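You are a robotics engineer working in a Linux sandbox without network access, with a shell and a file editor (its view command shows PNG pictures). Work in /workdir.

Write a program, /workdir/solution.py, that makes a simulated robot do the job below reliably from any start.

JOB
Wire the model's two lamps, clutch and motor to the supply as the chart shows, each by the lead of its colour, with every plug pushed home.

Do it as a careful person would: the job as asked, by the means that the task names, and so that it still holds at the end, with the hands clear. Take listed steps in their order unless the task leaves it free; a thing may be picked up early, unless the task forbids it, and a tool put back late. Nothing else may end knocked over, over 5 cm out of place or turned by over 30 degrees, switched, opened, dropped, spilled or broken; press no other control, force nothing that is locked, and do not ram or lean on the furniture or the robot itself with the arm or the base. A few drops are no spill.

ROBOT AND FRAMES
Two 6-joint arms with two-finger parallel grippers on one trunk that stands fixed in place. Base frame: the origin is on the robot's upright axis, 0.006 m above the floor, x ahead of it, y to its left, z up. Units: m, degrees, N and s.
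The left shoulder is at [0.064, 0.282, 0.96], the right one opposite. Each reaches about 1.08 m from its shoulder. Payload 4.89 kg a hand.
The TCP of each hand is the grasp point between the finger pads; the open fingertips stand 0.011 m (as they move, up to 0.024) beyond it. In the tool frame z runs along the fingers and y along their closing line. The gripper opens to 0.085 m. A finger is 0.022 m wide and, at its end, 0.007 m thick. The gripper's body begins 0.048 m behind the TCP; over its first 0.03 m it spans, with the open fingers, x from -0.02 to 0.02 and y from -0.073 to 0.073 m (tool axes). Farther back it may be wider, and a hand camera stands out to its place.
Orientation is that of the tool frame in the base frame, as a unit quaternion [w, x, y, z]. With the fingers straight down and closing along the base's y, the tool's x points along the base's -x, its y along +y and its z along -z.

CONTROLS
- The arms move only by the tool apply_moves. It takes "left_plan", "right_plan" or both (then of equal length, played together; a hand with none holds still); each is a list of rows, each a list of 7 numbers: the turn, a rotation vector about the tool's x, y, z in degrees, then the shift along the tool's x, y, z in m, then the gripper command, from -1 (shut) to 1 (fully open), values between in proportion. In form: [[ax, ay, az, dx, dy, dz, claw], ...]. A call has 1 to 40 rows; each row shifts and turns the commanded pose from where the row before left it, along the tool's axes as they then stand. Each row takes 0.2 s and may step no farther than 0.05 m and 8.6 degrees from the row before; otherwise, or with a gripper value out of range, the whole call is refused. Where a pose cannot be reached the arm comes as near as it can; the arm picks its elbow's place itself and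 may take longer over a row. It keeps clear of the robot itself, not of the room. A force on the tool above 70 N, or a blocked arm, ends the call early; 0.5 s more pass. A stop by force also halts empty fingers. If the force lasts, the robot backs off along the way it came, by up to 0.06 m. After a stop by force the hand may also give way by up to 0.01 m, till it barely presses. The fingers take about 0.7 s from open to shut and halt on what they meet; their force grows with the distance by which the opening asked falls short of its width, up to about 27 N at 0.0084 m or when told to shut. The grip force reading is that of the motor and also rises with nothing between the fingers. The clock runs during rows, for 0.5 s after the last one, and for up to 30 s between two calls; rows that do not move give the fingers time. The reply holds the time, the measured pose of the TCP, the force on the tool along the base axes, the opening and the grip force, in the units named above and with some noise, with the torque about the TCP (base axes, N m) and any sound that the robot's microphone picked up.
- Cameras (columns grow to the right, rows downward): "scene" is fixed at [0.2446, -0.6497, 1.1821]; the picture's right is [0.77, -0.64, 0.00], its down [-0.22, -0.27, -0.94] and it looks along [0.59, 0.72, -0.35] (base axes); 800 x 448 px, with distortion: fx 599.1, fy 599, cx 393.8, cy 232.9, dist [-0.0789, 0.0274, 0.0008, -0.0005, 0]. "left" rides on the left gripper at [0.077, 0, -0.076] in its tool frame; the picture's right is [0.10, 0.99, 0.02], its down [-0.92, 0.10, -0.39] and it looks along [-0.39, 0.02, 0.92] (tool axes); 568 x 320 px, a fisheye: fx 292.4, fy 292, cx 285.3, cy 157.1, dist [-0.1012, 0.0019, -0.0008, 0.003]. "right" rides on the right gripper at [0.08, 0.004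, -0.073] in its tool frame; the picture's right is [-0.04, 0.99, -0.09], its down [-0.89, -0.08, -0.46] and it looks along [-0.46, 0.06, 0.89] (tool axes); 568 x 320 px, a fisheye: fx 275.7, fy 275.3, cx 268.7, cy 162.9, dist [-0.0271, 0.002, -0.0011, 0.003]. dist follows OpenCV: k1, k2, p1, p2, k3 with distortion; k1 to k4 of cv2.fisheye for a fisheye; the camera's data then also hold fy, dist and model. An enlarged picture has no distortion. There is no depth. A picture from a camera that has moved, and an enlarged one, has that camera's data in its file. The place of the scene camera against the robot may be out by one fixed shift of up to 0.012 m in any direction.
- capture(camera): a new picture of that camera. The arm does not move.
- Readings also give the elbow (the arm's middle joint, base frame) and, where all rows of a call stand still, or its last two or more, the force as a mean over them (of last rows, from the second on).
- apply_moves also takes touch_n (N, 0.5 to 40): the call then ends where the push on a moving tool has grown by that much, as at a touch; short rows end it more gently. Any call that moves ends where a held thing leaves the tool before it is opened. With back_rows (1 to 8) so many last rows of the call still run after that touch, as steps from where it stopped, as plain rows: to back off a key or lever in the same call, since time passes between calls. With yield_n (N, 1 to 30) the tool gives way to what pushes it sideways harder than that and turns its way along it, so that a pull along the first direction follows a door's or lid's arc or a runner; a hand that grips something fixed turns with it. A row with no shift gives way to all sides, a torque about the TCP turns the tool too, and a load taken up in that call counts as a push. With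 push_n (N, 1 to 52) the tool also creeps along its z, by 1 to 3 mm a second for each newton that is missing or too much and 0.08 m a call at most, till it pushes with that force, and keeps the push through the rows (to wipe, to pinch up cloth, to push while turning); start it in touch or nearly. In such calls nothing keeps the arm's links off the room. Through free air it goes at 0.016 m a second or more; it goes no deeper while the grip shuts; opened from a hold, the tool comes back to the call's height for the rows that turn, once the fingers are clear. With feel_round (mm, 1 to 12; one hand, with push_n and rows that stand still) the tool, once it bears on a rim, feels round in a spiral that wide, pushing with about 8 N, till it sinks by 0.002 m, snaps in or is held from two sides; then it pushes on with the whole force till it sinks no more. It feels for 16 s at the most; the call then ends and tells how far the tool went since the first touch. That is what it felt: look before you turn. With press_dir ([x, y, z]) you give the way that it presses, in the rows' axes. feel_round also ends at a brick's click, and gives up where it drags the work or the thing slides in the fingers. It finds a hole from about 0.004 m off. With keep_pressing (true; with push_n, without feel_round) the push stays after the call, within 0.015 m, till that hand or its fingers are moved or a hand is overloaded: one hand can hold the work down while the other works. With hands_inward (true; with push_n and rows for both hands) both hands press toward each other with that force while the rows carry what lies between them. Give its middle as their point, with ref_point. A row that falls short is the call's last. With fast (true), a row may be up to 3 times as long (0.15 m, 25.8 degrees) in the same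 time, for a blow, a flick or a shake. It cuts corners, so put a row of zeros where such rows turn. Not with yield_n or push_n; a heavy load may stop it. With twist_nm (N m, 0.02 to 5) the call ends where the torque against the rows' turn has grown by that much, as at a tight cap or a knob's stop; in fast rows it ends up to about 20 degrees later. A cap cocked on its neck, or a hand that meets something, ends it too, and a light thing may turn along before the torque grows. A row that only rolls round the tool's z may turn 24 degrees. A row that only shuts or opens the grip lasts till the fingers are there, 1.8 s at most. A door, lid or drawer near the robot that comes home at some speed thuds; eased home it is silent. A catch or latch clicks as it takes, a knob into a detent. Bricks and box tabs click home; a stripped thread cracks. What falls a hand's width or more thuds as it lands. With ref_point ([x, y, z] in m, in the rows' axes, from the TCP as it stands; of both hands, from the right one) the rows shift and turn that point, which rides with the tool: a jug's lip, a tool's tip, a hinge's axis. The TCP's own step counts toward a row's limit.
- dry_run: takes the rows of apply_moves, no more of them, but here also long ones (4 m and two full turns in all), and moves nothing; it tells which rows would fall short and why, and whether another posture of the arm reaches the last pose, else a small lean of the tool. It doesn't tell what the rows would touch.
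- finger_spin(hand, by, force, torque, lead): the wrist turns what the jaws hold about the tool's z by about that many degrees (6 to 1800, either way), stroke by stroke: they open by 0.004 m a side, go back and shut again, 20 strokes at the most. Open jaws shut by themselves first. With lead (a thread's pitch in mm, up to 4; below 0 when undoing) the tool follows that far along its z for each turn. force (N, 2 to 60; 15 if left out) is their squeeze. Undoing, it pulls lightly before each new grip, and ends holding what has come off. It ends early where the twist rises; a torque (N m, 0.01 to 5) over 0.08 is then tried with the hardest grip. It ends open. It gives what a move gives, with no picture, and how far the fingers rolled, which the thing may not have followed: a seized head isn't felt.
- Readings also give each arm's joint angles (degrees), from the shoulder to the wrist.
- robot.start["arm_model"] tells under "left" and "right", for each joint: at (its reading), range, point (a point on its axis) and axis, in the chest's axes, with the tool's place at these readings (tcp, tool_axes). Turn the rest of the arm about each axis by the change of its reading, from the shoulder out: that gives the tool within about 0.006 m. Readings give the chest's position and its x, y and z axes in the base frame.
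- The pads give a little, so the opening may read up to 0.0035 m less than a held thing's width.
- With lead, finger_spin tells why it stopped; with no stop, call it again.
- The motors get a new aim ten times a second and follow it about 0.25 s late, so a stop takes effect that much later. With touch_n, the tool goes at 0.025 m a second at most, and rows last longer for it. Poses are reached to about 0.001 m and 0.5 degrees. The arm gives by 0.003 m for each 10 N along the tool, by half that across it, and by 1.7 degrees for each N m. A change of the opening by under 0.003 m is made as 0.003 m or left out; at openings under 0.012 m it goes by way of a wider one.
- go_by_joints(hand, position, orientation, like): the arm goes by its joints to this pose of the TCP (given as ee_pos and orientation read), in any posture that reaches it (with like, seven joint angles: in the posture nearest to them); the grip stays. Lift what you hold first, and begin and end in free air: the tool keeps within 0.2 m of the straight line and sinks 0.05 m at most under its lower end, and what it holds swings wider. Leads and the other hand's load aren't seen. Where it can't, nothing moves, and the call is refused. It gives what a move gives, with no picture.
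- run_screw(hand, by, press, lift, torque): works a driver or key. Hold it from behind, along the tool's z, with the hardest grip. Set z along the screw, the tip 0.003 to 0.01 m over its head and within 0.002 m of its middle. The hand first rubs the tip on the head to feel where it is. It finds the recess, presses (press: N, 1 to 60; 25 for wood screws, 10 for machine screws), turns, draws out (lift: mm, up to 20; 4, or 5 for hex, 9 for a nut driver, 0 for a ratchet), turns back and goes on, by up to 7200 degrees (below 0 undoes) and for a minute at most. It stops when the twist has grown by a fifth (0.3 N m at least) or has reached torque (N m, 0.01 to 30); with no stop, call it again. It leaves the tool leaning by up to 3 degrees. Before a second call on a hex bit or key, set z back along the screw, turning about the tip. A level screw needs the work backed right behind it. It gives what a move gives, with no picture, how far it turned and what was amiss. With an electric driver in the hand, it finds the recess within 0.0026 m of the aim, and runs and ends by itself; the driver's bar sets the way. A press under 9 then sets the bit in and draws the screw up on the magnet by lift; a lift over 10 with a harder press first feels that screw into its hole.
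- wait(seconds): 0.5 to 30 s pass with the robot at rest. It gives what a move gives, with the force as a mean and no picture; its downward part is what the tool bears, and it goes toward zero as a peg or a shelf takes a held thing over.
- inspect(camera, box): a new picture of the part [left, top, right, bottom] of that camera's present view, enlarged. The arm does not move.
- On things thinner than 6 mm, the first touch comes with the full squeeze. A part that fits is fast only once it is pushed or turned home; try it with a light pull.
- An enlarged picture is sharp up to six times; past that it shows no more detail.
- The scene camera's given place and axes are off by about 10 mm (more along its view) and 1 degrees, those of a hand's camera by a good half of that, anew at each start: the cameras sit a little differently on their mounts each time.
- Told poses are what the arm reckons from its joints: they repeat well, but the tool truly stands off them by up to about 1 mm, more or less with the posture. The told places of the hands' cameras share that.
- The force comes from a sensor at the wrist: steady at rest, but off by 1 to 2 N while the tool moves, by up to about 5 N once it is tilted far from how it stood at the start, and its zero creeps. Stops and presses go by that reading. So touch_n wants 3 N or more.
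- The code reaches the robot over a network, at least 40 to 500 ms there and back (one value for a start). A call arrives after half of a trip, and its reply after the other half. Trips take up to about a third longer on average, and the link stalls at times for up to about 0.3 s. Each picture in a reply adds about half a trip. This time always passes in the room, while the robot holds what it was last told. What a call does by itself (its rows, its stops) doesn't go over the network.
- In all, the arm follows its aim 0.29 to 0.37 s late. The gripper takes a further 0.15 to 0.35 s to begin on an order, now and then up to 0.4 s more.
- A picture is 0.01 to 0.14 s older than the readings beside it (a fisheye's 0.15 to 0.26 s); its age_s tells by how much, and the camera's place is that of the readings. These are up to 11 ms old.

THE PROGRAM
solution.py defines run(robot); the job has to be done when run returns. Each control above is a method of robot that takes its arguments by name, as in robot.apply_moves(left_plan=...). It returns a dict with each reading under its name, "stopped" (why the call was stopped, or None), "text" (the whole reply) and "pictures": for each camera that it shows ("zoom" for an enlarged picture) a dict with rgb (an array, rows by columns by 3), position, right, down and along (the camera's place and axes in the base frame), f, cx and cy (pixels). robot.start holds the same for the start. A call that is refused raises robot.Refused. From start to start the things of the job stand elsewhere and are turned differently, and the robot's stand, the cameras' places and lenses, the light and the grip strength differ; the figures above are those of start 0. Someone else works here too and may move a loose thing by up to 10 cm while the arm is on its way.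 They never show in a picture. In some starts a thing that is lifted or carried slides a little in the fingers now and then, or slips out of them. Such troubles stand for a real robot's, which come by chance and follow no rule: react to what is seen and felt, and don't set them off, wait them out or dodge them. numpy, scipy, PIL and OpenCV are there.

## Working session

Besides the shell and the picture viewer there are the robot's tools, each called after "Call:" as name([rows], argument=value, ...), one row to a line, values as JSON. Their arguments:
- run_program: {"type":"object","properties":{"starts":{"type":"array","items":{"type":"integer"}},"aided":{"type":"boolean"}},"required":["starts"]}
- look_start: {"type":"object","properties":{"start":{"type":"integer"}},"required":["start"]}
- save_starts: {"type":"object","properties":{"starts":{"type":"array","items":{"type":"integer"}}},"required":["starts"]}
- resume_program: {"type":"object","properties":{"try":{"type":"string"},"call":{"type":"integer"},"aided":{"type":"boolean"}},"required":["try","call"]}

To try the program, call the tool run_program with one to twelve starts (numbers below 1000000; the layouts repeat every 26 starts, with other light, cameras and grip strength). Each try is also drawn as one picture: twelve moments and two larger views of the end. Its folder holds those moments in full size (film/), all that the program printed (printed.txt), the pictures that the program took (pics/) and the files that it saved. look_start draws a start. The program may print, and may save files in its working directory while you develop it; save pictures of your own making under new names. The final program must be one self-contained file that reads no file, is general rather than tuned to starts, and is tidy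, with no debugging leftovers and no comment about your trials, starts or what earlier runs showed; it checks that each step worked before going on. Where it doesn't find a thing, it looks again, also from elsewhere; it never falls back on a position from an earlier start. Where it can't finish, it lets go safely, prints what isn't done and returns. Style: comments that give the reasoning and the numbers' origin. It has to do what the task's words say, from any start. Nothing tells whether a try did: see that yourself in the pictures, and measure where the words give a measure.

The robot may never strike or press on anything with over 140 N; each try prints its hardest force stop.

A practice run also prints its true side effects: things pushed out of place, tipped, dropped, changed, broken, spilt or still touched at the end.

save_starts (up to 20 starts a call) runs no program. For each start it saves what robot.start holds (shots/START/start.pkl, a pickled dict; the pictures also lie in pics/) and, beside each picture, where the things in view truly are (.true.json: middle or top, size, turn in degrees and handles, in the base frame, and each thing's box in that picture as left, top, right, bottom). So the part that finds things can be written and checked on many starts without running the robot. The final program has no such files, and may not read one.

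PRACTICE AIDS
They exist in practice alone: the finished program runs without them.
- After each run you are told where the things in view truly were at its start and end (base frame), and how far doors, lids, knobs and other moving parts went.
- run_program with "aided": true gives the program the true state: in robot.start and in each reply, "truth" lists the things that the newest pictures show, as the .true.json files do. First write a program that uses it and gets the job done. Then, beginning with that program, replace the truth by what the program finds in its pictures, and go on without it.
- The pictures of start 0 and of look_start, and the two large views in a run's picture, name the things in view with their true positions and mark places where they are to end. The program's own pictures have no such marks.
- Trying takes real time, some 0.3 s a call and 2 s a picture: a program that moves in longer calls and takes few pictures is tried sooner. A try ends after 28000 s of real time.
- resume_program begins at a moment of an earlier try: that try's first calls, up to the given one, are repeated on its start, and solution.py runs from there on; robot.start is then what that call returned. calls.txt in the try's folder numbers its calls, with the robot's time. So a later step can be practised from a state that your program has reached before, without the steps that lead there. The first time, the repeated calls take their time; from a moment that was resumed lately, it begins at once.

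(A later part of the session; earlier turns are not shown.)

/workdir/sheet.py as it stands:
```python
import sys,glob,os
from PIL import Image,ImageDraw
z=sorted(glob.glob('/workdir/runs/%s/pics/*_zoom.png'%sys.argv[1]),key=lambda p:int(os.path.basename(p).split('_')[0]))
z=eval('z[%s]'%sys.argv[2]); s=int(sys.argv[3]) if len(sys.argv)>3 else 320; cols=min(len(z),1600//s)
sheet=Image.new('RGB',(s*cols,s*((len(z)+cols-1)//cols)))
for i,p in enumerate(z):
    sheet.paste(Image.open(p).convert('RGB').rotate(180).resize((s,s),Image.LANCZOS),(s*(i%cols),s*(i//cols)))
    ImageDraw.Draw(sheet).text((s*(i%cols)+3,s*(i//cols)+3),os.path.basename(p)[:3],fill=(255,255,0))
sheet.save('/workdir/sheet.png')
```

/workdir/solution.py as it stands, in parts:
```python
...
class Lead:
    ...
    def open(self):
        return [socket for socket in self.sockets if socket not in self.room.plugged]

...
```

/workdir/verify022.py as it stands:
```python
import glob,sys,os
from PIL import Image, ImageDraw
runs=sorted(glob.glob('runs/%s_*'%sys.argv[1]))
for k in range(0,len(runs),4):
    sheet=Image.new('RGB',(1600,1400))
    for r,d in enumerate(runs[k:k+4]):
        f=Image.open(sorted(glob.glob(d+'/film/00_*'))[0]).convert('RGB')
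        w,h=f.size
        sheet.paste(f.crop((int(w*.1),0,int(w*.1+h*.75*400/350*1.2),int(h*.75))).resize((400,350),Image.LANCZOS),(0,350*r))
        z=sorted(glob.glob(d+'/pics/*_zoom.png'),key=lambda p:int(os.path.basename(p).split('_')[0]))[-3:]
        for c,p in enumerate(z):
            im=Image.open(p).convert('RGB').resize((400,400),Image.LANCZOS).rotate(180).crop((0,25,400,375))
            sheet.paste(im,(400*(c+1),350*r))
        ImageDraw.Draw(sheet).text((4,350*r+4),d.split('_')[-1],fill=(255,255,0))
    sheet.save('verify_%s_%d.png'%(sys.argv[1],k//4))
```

Call:
run_program(starts=[703,706,707,710,712,715,716,719,721,724,726,728])

```text
start 703: the program ran to its end; ended at 618 s after 248 calls; force stops 0; side effects: none; picture: runs/030_start703/film.png
truly, at the start (base frame, m): red lead middle [0.916, 0.448, 0.737]; red plug middle [1.029, 0.43, 0.742], turned -125.0 degrees; red plug middle [1.024, 0.369, 0.742], turned -114.0 degrees; yellow lead middle [0.918, 0.249, 0.783]; yellow plug middle [1.026, 0.241, 0.744], turned -101.0 degrees; yellow plug middle [0.987, 0.192, 0.742], turned -93.0 degrees; blue lead middle [0.747, -0.364, 0.737]; blue plug middle [0.869, -0.346, 0.742], turned -86.0 degrees; blue plug middle [0.863, -0.423, 0.742], turned -114.0 degrees; green lead middle [0.63, -0.515, 0.737]; green plug middle [0.675, -0.398, 0.742], turned -43.0 degrees; green plug middle [0.766, -0.475, 0.742], turned -65.0 degrees
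truly, at the end (base frame, m): red lead middle [0.737, 0.108, 0.758]; red plug middle [0.821, -0.004, 0.763], turned -97.0 degrees; red plug middle [0.844, 0.194, 0.763], turned -97.0 degrees; yellow lead middle [0.783, 0.039, 0.747]; yellow plug middle [0.834, 0.111, 0.763], turned 4.0 degrees; yellow plug middle [0.816, -0.048, 0.763], turned -1.0 degrees; blue lead middle [0.72, -0.05, 0.76]; blue plug middle [0.802, -0.163, 0.763], turned -97.0 degrees; blue plug middle [0.826, 0.041, 0.763], turned -97.0 degrees; green lead middle [0.705, -0.154, 0.749]; green plug middle [0.792, -0.246, 0.763], turned -97.0 degrees; green plug middle [0.81, -0.093, 0.763], turned -97.0 degrees
All eight plugs are home.

start 706: the program ran to its end; ended at 597 s after 228 calls; force stops 0; side effects: none; picture: runs/030_start706/film.png
truly, at the start (base frame, m): red lead middle [0.861, 0.337, 0.748]; red plug middle [0.988, 0.301, 0.753], turned -112.0 degrees; red plug middle [0.957, 0.274, 0.753], turned -111.0 degrees; yellow lead middle [0.794, 0.223, 0.749]; yellow plug middle [0.917, 0.221, 0.753], turned -96.0 degrees; yellow plug middle [0.867, 0.293, 0.753], turned -13.0 degrees; blue lead middle [0.618, -0.491, 0.748]; blue plug middle [0.696, -0.381, 0.753], turned -55.0 degrees; blue plug middle [0.761, -0.524, 0.753], turned -89.0 degrees; green lead middle [0.726, -0.471, 0.748]; green plug middle [0.84, -0.422, 0.753], turned -78.0 degrees; green plug middle [0.85, -0.469, 0.753], turned -78.0 degrees
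truly, at the end (base frame, m): red lead middle [0.698, 0.017, 0.77]; red plug middle [0.789, -0.089, 0.775], turned -93.0 degrees; red plug middle [0.798, 0.111, 0.775], turned -92.0 degrees; yellow lead middle [0.675, -0.046, 0.761]; yellow plug middle [0.794, 0.027, 0.775], turned -92.0 degrees; yellow plug middle [0.787, -0.133, 0.775], turned -93.0 degrees; blue lead middle [0.698, -0.144, 0.765]; blue plug middle [0.782, -0.249, 0.775], turned -93.0 degrees; blue plug middle [0.791, -0.044, 0.775], turned -92.0 degrees; green lead middle [0.684, -0.249, 0.762]; green plug middle [0.778, -0.333, 0.775], turned -93.0 degrees; green plug middle [0.785, -0.178, 0.775], turned -93.0 degrees
All eight plugs are home.

start 707: the program ran to its end; ended at 769 s after 306 calls; force stops 0; side effects: none; picture: runs/030_start707/film.png
truly, at the start (base frame, m): red lead middle [0.808, 0.384, 0.734]; red plug middle [0.901, 0.464, 0.738], turned -61.0 degrees; red plug middle [0.925, 0.422, 0.738], turned -61.0 degrees; yellow lead middle [0.784, 0.301, 0.737]; yellow plug middle [0.879, 0.358, 0.738], turned -89.0 degrees; yellow plug middle [0.917, 0.262, 0.738], turned -100.0 degrees; blue lead middle [0.915, -0.304, 0.734]; blue plug middle [0.954, -0.2, 0.738], turned -59.0 degrees; blue plug middle [1.025, -0.231, 0.738], turned -61.0 degrees; green lead middle [0.883, -0.358, 0.735]; green plug middle [0.997, -0.372, 0.738], turned -122.0 degrees; green plug middle [0.991, -0.434, 0.738], turned -117.0 degrees
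truly, at the end (base frame, m): red lead middle [0.771, 0.109, 0.745]; red plug middle [0.833, 0.208, 0.759], turned -90.0 degrees; red plug middle [0.831, 0.008, 0.759], turned -91.0 degrees; yellow lead middle [0.755, 0.02, 0.746]; yellow plug middle [0.832, 0.124, 0.759], turned -91.0 degrees; yellow plug middle [0.83, -0.036, 0.759], turned -91.0 degrees; blue lead middle [0.734, -0.052, 0.755]; blue plug middle [0.829, -0.152, 0.759], turned -91.0 degrees; blue plug middle [0.831, 0.052, 0.759], turned -90.0 degrees; green lead middle [0.73, -0.155, 0.749]; green plug middle [0.827, -0.236, 0.759], turned -91.0 degrees; green plug middle [0.829, -0.08, 0.759], turned -91.0 degrees
The red lead: the plug sits badly in the fingers.
All eight plugs are home.

start 710: the program ran to its end; ended at 646 s after 288 calls; force stops 0; side effects: none; picture: runs/030_start710/film.png
truly, at the start (base frame, m): red lead middle [0.836, 0.176, 0.735]; red plug middle [0.951, 0.158, 0.74], turned -117.0 degrees; red plug middle [0.95, 0.12, 0.74], turned -108.0 degrees; yellow lead middle [0.694, 0.015, 0.734]; yellow plug middle [0.822, 0.033, 0.74], turned -86.0 degrees; yellow plug middle [0.79, -0.068, 0.74], turned -123.0 degrees; blue lead middle [0.711, -0.572, 0.735]; blue plug middle [0.828, -0.647, 0.74], turned -134.0 degrees; blue plug middle [0.732, -0.689, 0.74], turned -139.0 degrees; green lead middle [0.693, -0.72, 0.735]; green plug middle [0.83, -0.701, 0.74], turned -92.0 degrees; green plug middle [0.782, -0.808, 0.74], turned -111.0 degrees
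truly, at the end (base frame, m): red lead middle [0.774, -0.171, 0.758]; red plug middle [0.876, -0.084, 0.761], turned -103.0 degrees; red plug middle [0.829, -0.278, 0.761], turned -104.0 degrees; yellow lead middle [0.743, -0.223, 0.747]; yellow plug middle [0.819, -0.321, 0.761], turned -104.0 degrees; yellow plug middle [0.856, -0.165, 0.761], turned -103.0 degrees; blue lead middle [0.719, -0.318, 0.756]; blue plug middle [0.791, -0.434, 0.761], turned -103.0 degrees; blue plug middle [0.839, -0.236, 0.761], turned -103.0 degrees; green lead middle [0.71, -0.404, 0.756]; green plug middle [0.808, -0.364, 0.761], turned -103.0 degrees; green plug middle [0.772, -0.515, 0.761], turned -104.0 degrees
All eight plugs are home.

start 712: the program ran to its end; ended at 627 s after 248 calls; force stops 0; side effects: none; picture: runs/030_start712/film.png
truly, at the start (base frame, m): red lead middle [0.665, 0.779, 0.752]; red plug middle [0.763, 0.688, 0.757], turned -140.0 degrees; red plug middle [0.697, 0.67, 0.757], turned -160.0 degrees; yellow lead middle [0.763, 0.567, 0.752]; yellow plug middle [0.861, 0.651, 0.757], turned -66.0 degrees; yellow plug middle [0.877, 0.573, 0.757], turned -35.0 degrees; blue lead middle [0.717, -0.099, 0.752]; blue plug middle [0.737, 0.023, 0.757], turned -15.0 degrees; blue plug middle [0.781, -0.005, 0.757], turned -50.0 degrees; green lead middle [0.865, -0.177, 0.752]; green plug middle [0.883, -0.058, 0.757], turned -7.0 degrees; green plug middle [0.953, -0.092, 0.757], turned -19.0 degrees
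truly, at the end (base frame, m): red lead middle [0.704, 0.345, 0.773]; red plug middle [0.801, 0.268, 0.778], turned -79.0 degrees; red plug middle [0.762, 0.464, 0.778], turned -78.0 degrees; yellow lead middle [0.708, 0.278, 0.77]; yellow plug middle [0.778, 0.382, 0.778], turned -78.0 degrees; yellow plug middle [0.81, 0.226, 0.778], turned -79.0 degrees; blue lead middle [0.723, 0.191, 0.772]; blue plug middle [0.833, 0.112, 0.778], turned -79.0 degrees; blue plug middle [0.793, 0.31, 0.778], turned -78.0 degrees; green lead middle [0.743, 0.089, 0.768]; green plug middle [0.85, 0.029, 0.778], turned -79.0 degrees; green plug middle [0.818, 0.184, 0.778], turned -79.0 degrees
All eight plugs are home.

start 715: the program ran to its end; ended at 636 s after 267 calls; force stops 0; side effects: none; picture: runs/030_start715/film.png
truly, at the start (base frame, m): red lead middle [0.775, 0.327, 0.747]; red plug middle [0.839, 0.404, 0.751], turned -51.0 degrees; red plug middle [0.916, 0.369, 0.751], turned -53.0 degrees; yellow lead middle [0.586, 0.234, 0.746]; yellow plug middle [0.683, 0.289, 0.751], turned -100.0 degrees; yellow plug middle [0.722, 0.184, 0.751], turned -78.0 degrees; blue lead middle [0.876, -0.388, 0.75]; blue plug middle [0.971, -0.307, 0.751], turned -60.0 degrees; blue plug middle [0.979, -0.336, 0.751], turned -49.0 degrees; green lead middle [0.736, -0.322, 0.746]; green plug middle [0.838, -0.252, 0.751], turned -75.0 degrees; green plug middle [0.864, -0.313, 0.751], turned -74.0 degrees
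truly, at the end (base frame, m): red lead middle [0.737, 0.081, 0.769]; red plug middle [0.786, 0.198, 0.773], turned -75.0 degrees; red plug middle [0.837, 0.005, 0.773], turned -75.0 degrees; yellow lead middle [0.736, 0.013, 0.757]; yellow plug middle [0.848, -0.038, 0.773], turned -76.0 degrees; yellow plug middle [0.807, 0.117, 0.773], turned -75.0 degrees; blue lead middle [0.766, -0.073, 0.77]; blue plug middle [0.877, -0.15, 0.773], turned -75.0 degrees; blue plug middle [0.825, 0.048, 0.773], turned -75.0 degrees; green lead middle [0.768, -0.187, 0.757]; green plug middle [0.859, -0.081, 0.773], turned -75.0 degrees; green plug middle [0.899, -0.231, 0.773], turned -75.0 degrees
All eight plugs are home.

start 716: the program ran to its end; ended at 654 s after 262 calls; force stops 0; side effects: none; picture: runs/030_start716/film.png
truly, at the start (base frame, m): red lead middle [0.918, 0.211, 0.734]; red plug middle [1.026, 0.28, 0.738], turned -77.0 degrees; red plug middle [1.046, 0.16, 0.738], turned -100.0 degrees; yellow lead middle [0.704, 0.166, 0.734]; yellow plug middle [0.827, 0.188, 0.738], turned -101.0 degrees; yellow plug middle [0.803, 0.065, 0.738], turned -125.0 degrees; blue lead middle [0.656, -0.367, 0.734]; blue plug middle [0.727, -0.492, 0.738], turned -129.0 degrees; blue plug middle [0.68, -0.44, 0.739], turned -138.0 degrees; green lead middle [0.59, -0.703, 0.736]; green plug middle [0.713, -0.654, 0.738], turned -66.0 degrees; green plug middle [0.668, -0.639, 0.738], turned -42.0 degrees
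truly, at the end (base frame, m): red lead middle [0.732, -0.09, 0.752]; red plug middle [0.829, 0.003, 0.759], turned -100.0 degrees; red plug middle [0.793, -0.194, 0.759], turned -101.0 degrees; yellow lead middle [0.708, -0.144, 0.748]; yellow plug middle [0.785, -0.236, 0.759], turned -101.0 degrees; yellow plug middle [0.814, -0.08, 0.759], turned -100.0 degrees; blue lead middle [0.678, -0.229, 0.743]; blue plug middle [0.801, -0.152, 0.759], turned -100.0 degrees; blue plug middle [0.764, -0.351, 0.759], turned -100.0 degrees; green lead middle [0.651, -0.335, 0.744]; green plug middle [0.777, -0.279, 0.759], turned -100.0 degrees; green plug middle [0.749, -0.434, 0.759], turned -100.0 degrees
All eight plugs are home.

start 719: the program ran to its end; ended at 1330 s after 454 calls; force stops 0; side effects: none; picture: runs/030_start719/film.png
truly, at the start (base frame, m): red lead middle [0.835, 0.327, 0.739]; red plug middle [0.964, 0.349, 0.744], turned -90.0 degrees; red plug middle [0.947, 0.277, 0.744], turned -94.0 degrees; yellow lead middle [0.647, 0.301, 0.739]; yellow plug middle [0.762, 0.377, 0.744], turned -68.0 degrees; yellow plug middle [0.763, 0.228, 0.744], turned -111.0 degrees; blue lead middle [0.863, -0.352, 0.74]; blue plug middle [0.972, -0.29, 0.744], turned -71.0 degrees; blue plug middle [0.984, -0.337, 0.744], turned -72.0 degrees; green lead middle [0.815, -0.364, 0.743]; green plug middle [0.931, -0.403, 0.744], turned -122.0 degrees; green plug middle [0.908, -0.45, 0.744], turned -120.0 degrees
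truly, at the end (base frame, m): red lead middle [0.726, 0.07, 0.76]; red plug middle [0.823, -0.029, 0.765], turned -89.0 degrees; red plug middle [0.82, 0.17, 0.765], turned -89.0 degrees; yellow lead middle [0.725, 0.002, 0.75]; yellow plug middle [0.824, -0.074, 0.765], turned -89.0 degrees; yellow plug middle [0.821, 0.086, 0.765], turned -89.0 degrees; blue lead middle [0.751, -0.086, 0.791]; blue plug middle [0.825, -0.19, 0.765], turned -89.0 degrees; blue plug middle [0.822, 0.015, 0.765], turned 91.0 degrees; green lead middle [0.766, -0.205, 0.756]; green plug middle [0.824, -0.119, 0.765], turned -89.0 degrees; green plug middle [0.826, -0.274, 0.765], turned -89.0 degrees
The blue lead: the plug did not come along.
The blue lead: the plug did not come along.
The blue lead: it is not where it was seen.
The blue lead: it is not where it was seen.
The blue lead: it is not where it was seen.
The blue lead: it is not where it was seen.
The blue lead: it is not where it was seen.
The blue lead: it is not where it was seen.
The blue lead: the plug did not come along.
The blue lead: the plug sits badly in the fingers.
All eight plugs are home.

start 721: the program ran to its end; ended at 743 s after 258 calls; force stops 0; side effects: none; picture: runs/030_start721/film.png
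truly, at the start (base frame, m): red lead middle [0.67, 0.463, 0.745]; red plug middle [0.788, 0.463, 0.749], turned -95.0 degrees; red plug middle [0.789, 0.434, 0.749], turned -100.0 degrees; yellow lead middle [0.669, 0.376, 0.745]; yellow plug middle [0.792, 0.356, 0.749], turned -109.0 degrees; yellow plug middle [0.762, 0.291, 0.749], turned -122.0 degrees; blue lead middle [0.712, -0.246, 0.745]; blue plug middle [0.844, -0.265, 0.749], turned -106.0 degrees; blue plug middle [0.802, -0.316, 0.749], turned -109.0 degrees; green lead middle [0.875, -0.386, 0.745]; green plug middle [0.964, -0.316, 0.749], turned -97.0 degrees; green plug middle [0.992, -0.383, 0.749], turned -100.0 degrees
truly, at the end (base frame, m): red lead middle [0.717, 0.126, 0.766]; red plug middle [0.788, 0.239, 0.77], turned -86.0 degrees; red plug middle [0.801, 0.039, 0.77], turned -86.0 degrees; yellow lead middle [0.703, 0.068, 0.757]; yellow plug middle [0.804, -0.004, 0.77], turned -86.0 degrees; yellow plug middle [0.793, 0.155, 0.77], turned -86.0 degrees; blue lead middle [0.73, -0.014, 0.763]; blue plug middle [0.798, 0.081, 0.77], turned -86.0 degrees; blue plug middle [0.811, -0.12, 0.77], turned -87.0 degrees; green lead middle [0.714, -0.126, 0.756]; green plug middle [0.816, -0.204, 0.77], turned -87.0 degrees; green plug middle [0.806, -0.047, 0.77], turned -86.0 degrees
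All eight plugs are home.

start 724: the program ran to its end; ended at 742 s after 325 calls; force stops 0; side effects: none; picture: runs/030_start724/film.png
truly, at the start (base frame, m): red lead middle [0.884, 0.285, 0.738]; red plug middle [0.998, 0.366, 0.743], turned -64.0 degrees; red plug middle [1.003, 0.255, 0.743], turned -79.0 degrees; yellow lead middle [0.664, 0.219, 0.74]; yellow plug middle [0.788, 0.234, 0.743], turned -74.0 degrees; yellow plug middle [0.771, 0.246, 0.743], turned -75.0 degrees; blue lead middle [0.798, -0.396, 0.738]; blue plug middle [0.904, -0.333, 0.743], turned -71.0 degrees; blue plug middle [0.92, -0.378, 0.743], turned -71.0 degrees; green lead middle [0.738, -0.41, 0.74]; green plug middle [0.87, -0.432, 0.743], turned -108.0 degrees; green plug middle [0.834, -0.464, 0.743], turned -99.0 degrees
truly, at the end (base frame, m): red lead middle [0.724, 0.088, 0.762]; red plug middle [0.812, 0.189, 0.764], turned -95.0 degrees; red plug middle [0.795, -0.01, 0.764], turned -95.0 degrees; yellow lead middle [0.706, 0.033, 0.751]; yellow plug middle [0.791, -0.054, 0.764], turned -95.0 degrees; yellow plug middle [0.805, 0.105, 0.764], turned -95.0 degrees; blue lead middle [0.715, -0.053, 0.761]; blue plug middle [0.799, 0.033, 0.764], turned -95.0 degrees; blue plug middle [0.781, -0.169, 0.764], turned -95.0 degrees; green lead middle [0.737, -0.189, 0.755]; green plug middle [0.787, -0.097, 0.764], turned -94.0 degrees; green plug middle [0.774, -0.253, 0.764], turned -95.0 degrees
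All eight plugs are home.

start 726: the program ran to its end; ended at 631 s after 268 calls; force stops 0; side effects: none; picture: runs/030_start726/film.png
truly, at the start (base frame, m): red lead middle [0.616, 0.527, 0.75]; red plug middle [0.695, 0.579, 0.755], turned -109.0 degrees; red plug middle [0.761, 0.533, 0.755], turned -78.0 degrees; yellow lead middle [0.692, 0.361, 0.75]; yellow plug middle [0.779, 0.429, 0.755], turned -69.0 degrees; yellow plug middle [0.822, 0.406, 0.755], turned -70.0 degrees; blue lead middle [0.97, -0.232, 0.75]; blue plug middle [0.982, -0.12, 0.755], turned -27.0 degrees; blue plug middle [1.063, -0.123, 0.755], turned -36.0 degrees; green lead middle [0.759, -0.381, 0.75]; green plug middle [0.86, -0.303, 0.755], turned -59.0 degrees; green plug middle [0.881, -0.397, 0.755], turned -112.0 degrees
truly, at the end (base frame, m): red lead middle [0.726, 0.209, 0.767]; red plug middle [0.759, 0.325, 0.777], turned -76.0 degrees; red plug middle [0.806, 0.133, 0.778], turned -77.0 degrees; yellow lead middle [0.737, 0.136, 0.77]; yellow plug middle [0.779, 0.244, 0.777], turned -76.0 degrees; yellow plug middle [0.817, 0.087, 0.777], turned -76.0 degrees; blue lead middle [0.725, 0.053, 0.773]; blue plug middle [0.843, -0.024, 0.777], turned -77.0 degrees; blue plug middle [0.795, 0.178, 0.777], turned -76.0 degrees; green lead middle [0.748, -0.055, 0.762]; green plug middle [0.863, -0.106, 0.777], turned -77.0 degrees; green plug middle [0.828, 0.042, 0.777], turned -76.0 degrees
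All eight plugs are home.

start 728: the program ran to its end; ended at 952 s after 352 calls; force stops 0; side effects: none; picture: runs/030_start728/film.png
truly, at the start (base frame, m): red lead middle [0.814, 0.564, 0.737]; red plug middle [0.921, 0.555, 0.742], turned -128.0 degrees; red plug middle [0.931, 0.489, 0.742], turned -119.0 degrees; yellow lead middle [0.802, 0.36, 0.737]; yellow plug middle [0.916, 0.435, 0.742], turned -62.0 degrees; yellow plug middle [0.904, 0.393, 0.742], turned -49.0 degrees; blue lead middle [0.949, -0.245, 0.737]; blue plug middle [1.073, -0.219, 0.742], turned -109.0 degrees; blue plug middle [1.065, -0.305, 0.742], turned -99.0 degrees; green lead middle [0.813, -0.263, 0.737]; green plug middle [0.893, -0.35, 0.742], turned -159.0 degrees; green plug middle [0.861, -0.38, 0.742], turned -160.0 degrees
truly, at the end (base frame, m): red lead middle [0.775, 0.177, 0.76]; red plug middle [0.858, 0.284, 0.763], turned -91.0 degrees; red plug middle [0.854, 0.085, 0.763], turned -91.0 degrees; yellow lead middle [0.757, 0.122, 0.749]; yellow plug middle [0.853, 0.04, 0.763], turned -92.0 degrees; yellow plug middle [0.856, 0.2, 0.763], turned -91.0 degrees; blue lead middle [0.776, 0.018, 0.758]; blue plug middle [0.855, 0.131, 0.764], turned 54.0 degrees; blue plug middle [0.85, -0.075, 0.763], turned -92.0 degrees; green lead middle [0.769, -0.052, 0.756]; green plug middle [0.848, -0.159, 0.763], turned -92.0 degrees; green plug middle [0.852, -0.006, 0.763], turned -91.0 degrees
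The blue lead: the plug did not come along.
The blue lead: the plug did not come along.
All eight plugs are home.
```

```bash
cd /workdir && md5sum solution.py && python3 - <<'E'
import numpy as np
# true end places from the run's reply, in the chart's order: red, yellow, blue, red, yellow, green, blue, green
T={703:[(844,194),(834,111),(826,41),(821,-4),(816,-48),(810,-93),(802,-163),(792,-246)],
706:[(798,111),(794,27),(791,-44),(789,-89),(787,-133),(785,-178),(782,-249),(778,-333)],
707:[(833,208),(832,124),(831,52),(831,8),(830,-36),(829,-80),(829,-152),(827,-236)],
710:[(876,-84),(856,-165),(839,-236),(829,-278),(819,-321),(808,-364),(791,-434),(772,-515)],
712:[(762,464),(778,382),(793,310),(801,268),(810,226),(818,184),(833,112),(850,29)],
715:[(786,198),(807,117),(825,48),(837,5),(848,-38),(859,-81),(877,-150),(899,-231)],
716:[(829,3),(814,-80),(801,-152),(793,-194),(785,-236),(777,-279),(764,-351),(749,-434)],
719:[(820,170),(821,86),(822,15),(823,-29),(824,-74),(824,-119),(825,-190),(826,-274)],
721:[(788,239),(793,155),(798,81),(801,39),(804,-4),(806,-47),(811,-120),(816,-204)],
724:[(812,189),(805,105),(799,33),(795,-10),(791,-54),(787,-97),(781,-169),(774,-253)],
726:[(759,325),(779,244),(795,178),(806,133),(817,87),(828,42),(843,-24),(863,-106)],
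728:[(858,284),(856,200),(855,131),(854,85),(853,40),(852,-6),(850,-75),(848,-159)]}
for s,p in T.items():
    x,y=np.array(p,float).T; r=x-np.polyval(np.polyfit(y,x,1),y)
    print(s,'ordered',bool((np.diff(y)<0).all()),'off the line by at most %.1f mm'%np.abs(r).max())
E
python3 verify022.py 030 && python3 - <<'E'
from PIL import Image
s=Image.new('RGB',(1980,770))
for k in range(3): s.paste(Image.open('/workdir/verify_030_%d.png'%k).crop((400,0,1600,1400)).resize((660,770),Image.LANCZOS),(660*k,0))
s.save('/workdir/sheet.png')
E
```

```text
33f7b3ebf37c58b53f3070e7bcd72026  solution.py
703 ordered True off the line by at most 0.5 mm
706 ordered True off the line by at most 0.2 mm
707 ordered True off the line by at most 0.5 mm
710 ordered True off the line by at most 0.4 mm
712 ordered True off the line by at most 0.4 mm
715 ordered True off the line by at most 0.4 mm
716 ordered True off the line by at most 0.4 mm
719 ordered True off the line by at most 0.6 mm
721 ordered True off the line by at most 0.5 mm
724 ordered True off the line by at most 0.4 mm
726 ordered True off the line by at most 0.5 mm
728 ordered True off the line by at most 0.3 mm
```

View /workdir/sheet.png

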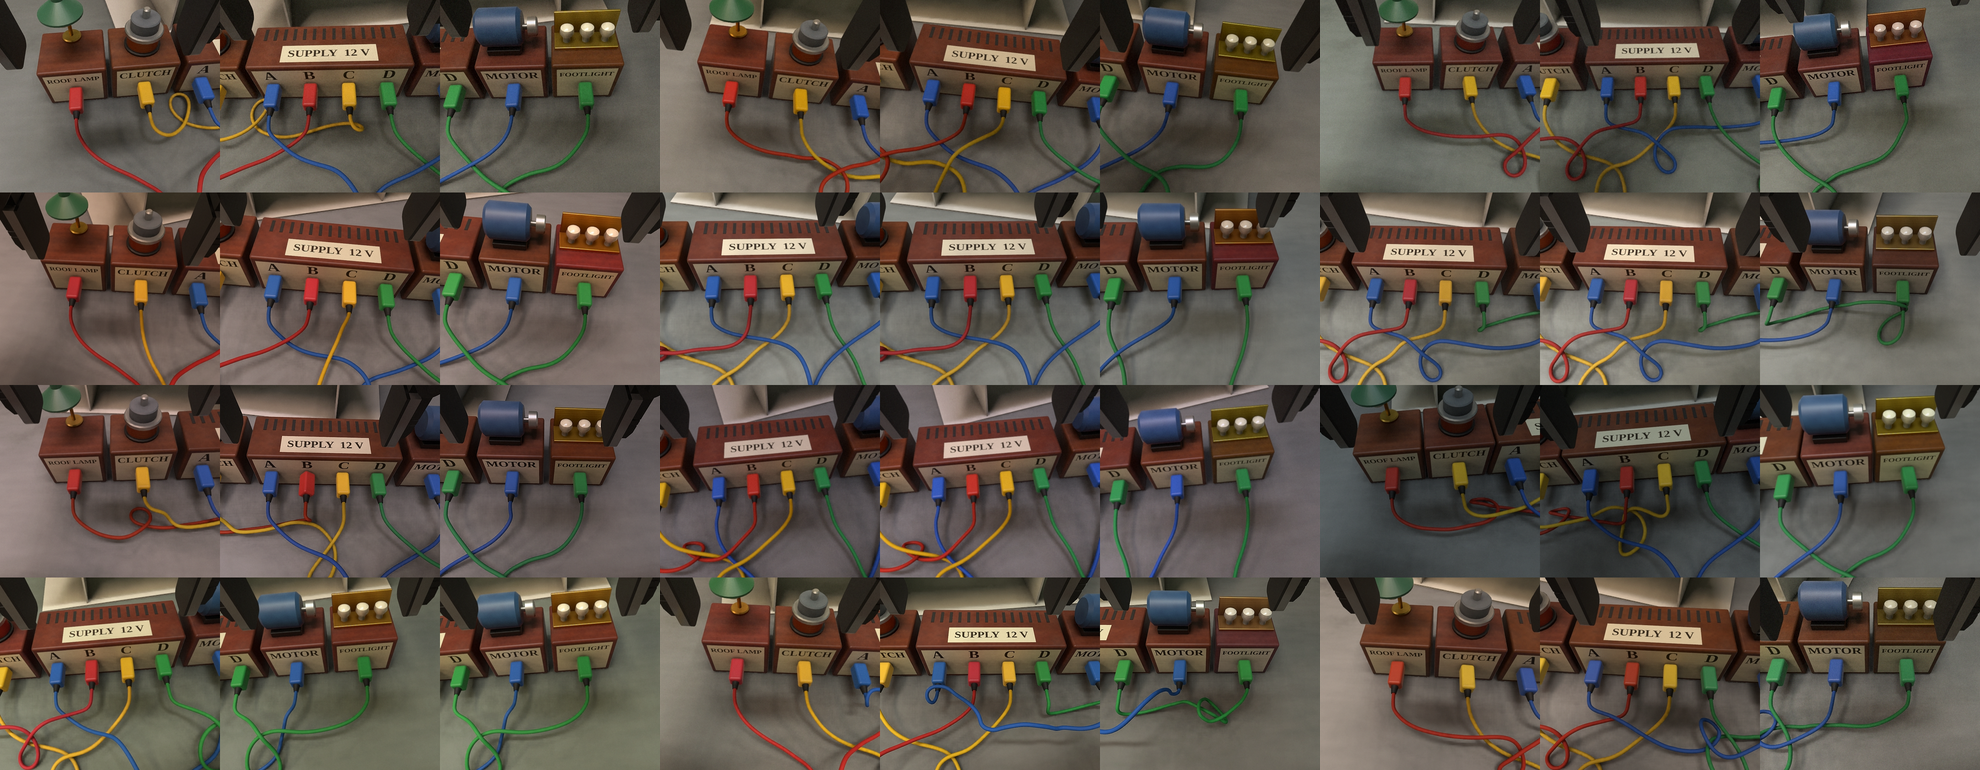

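```bash
cd /workdir; ls runs/030_start719/pics/*_zoom.png | wc -l; python3 sheet.py 030_start719 '-74:-14' 160
```

```text
123
```

View /workdir/sheet.png

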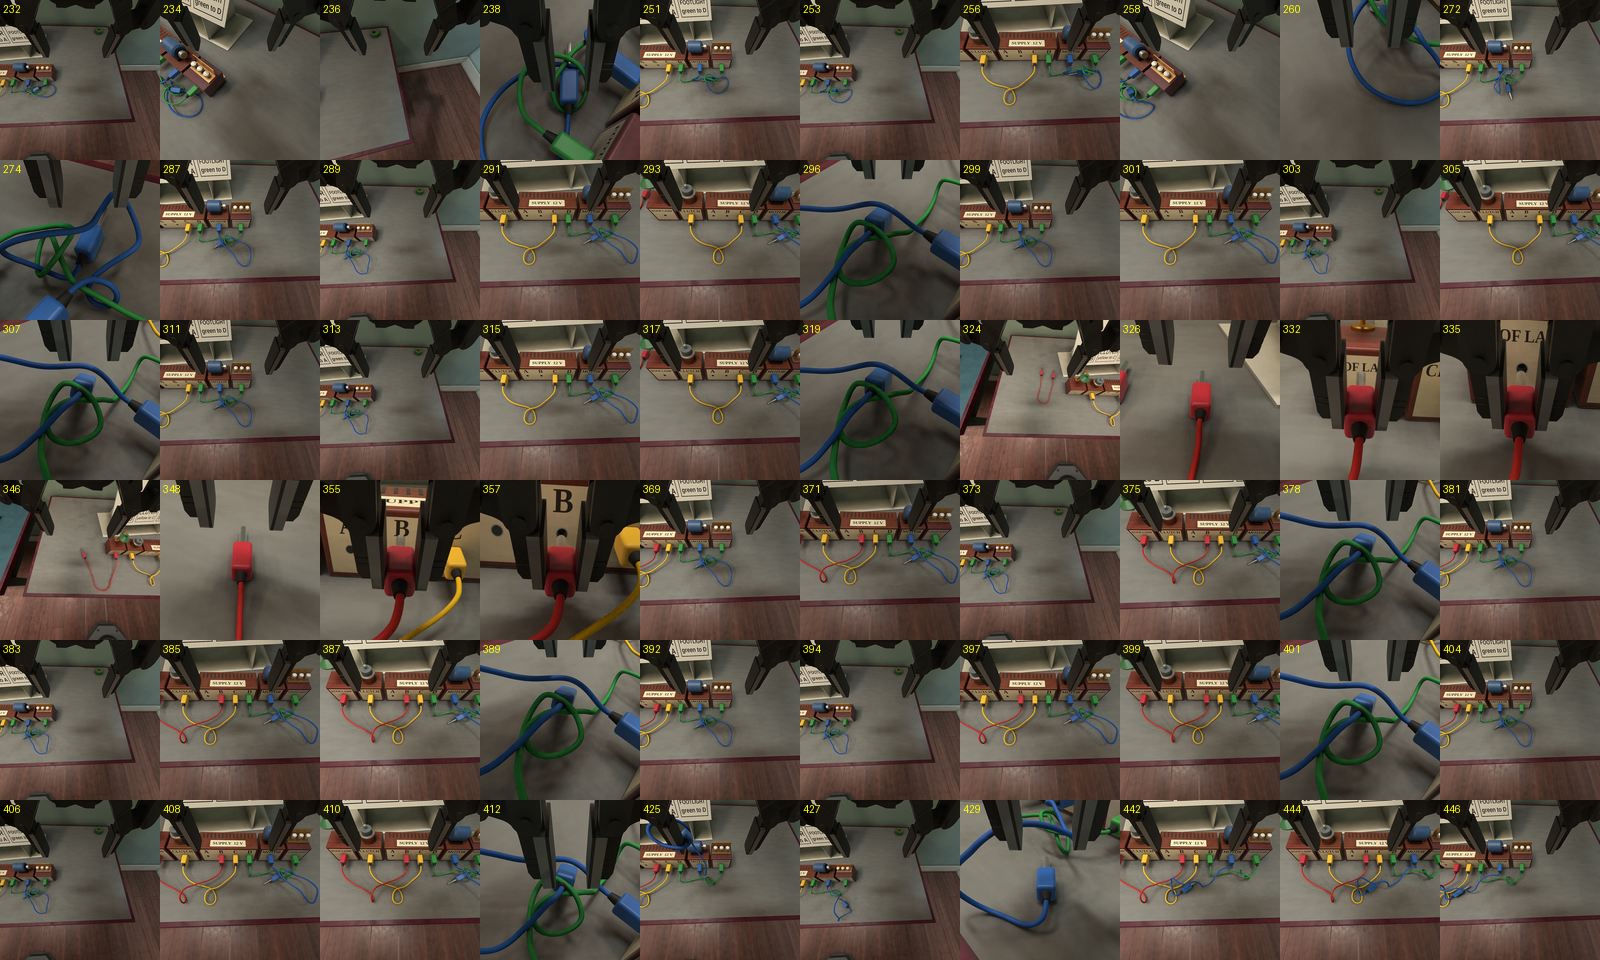

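```bash
cd /workdir && md5sum solution.py solution_final2.py && wc -l solution.py && python3 -c "import ast;ast.parse(open('solution.py').read());print('parses')" && grep -nE "open\(|imwrite|np\.save|pickle|truth|imread" solution.py | head
```

```text
33f7b3ebf37c58b53f3070e7bcd72026  solution.py
33f7b3ebf37c58b53f3070e7bcd72026  solution_final2.py
1684 solution.py
parses
953:    def open(self):
```

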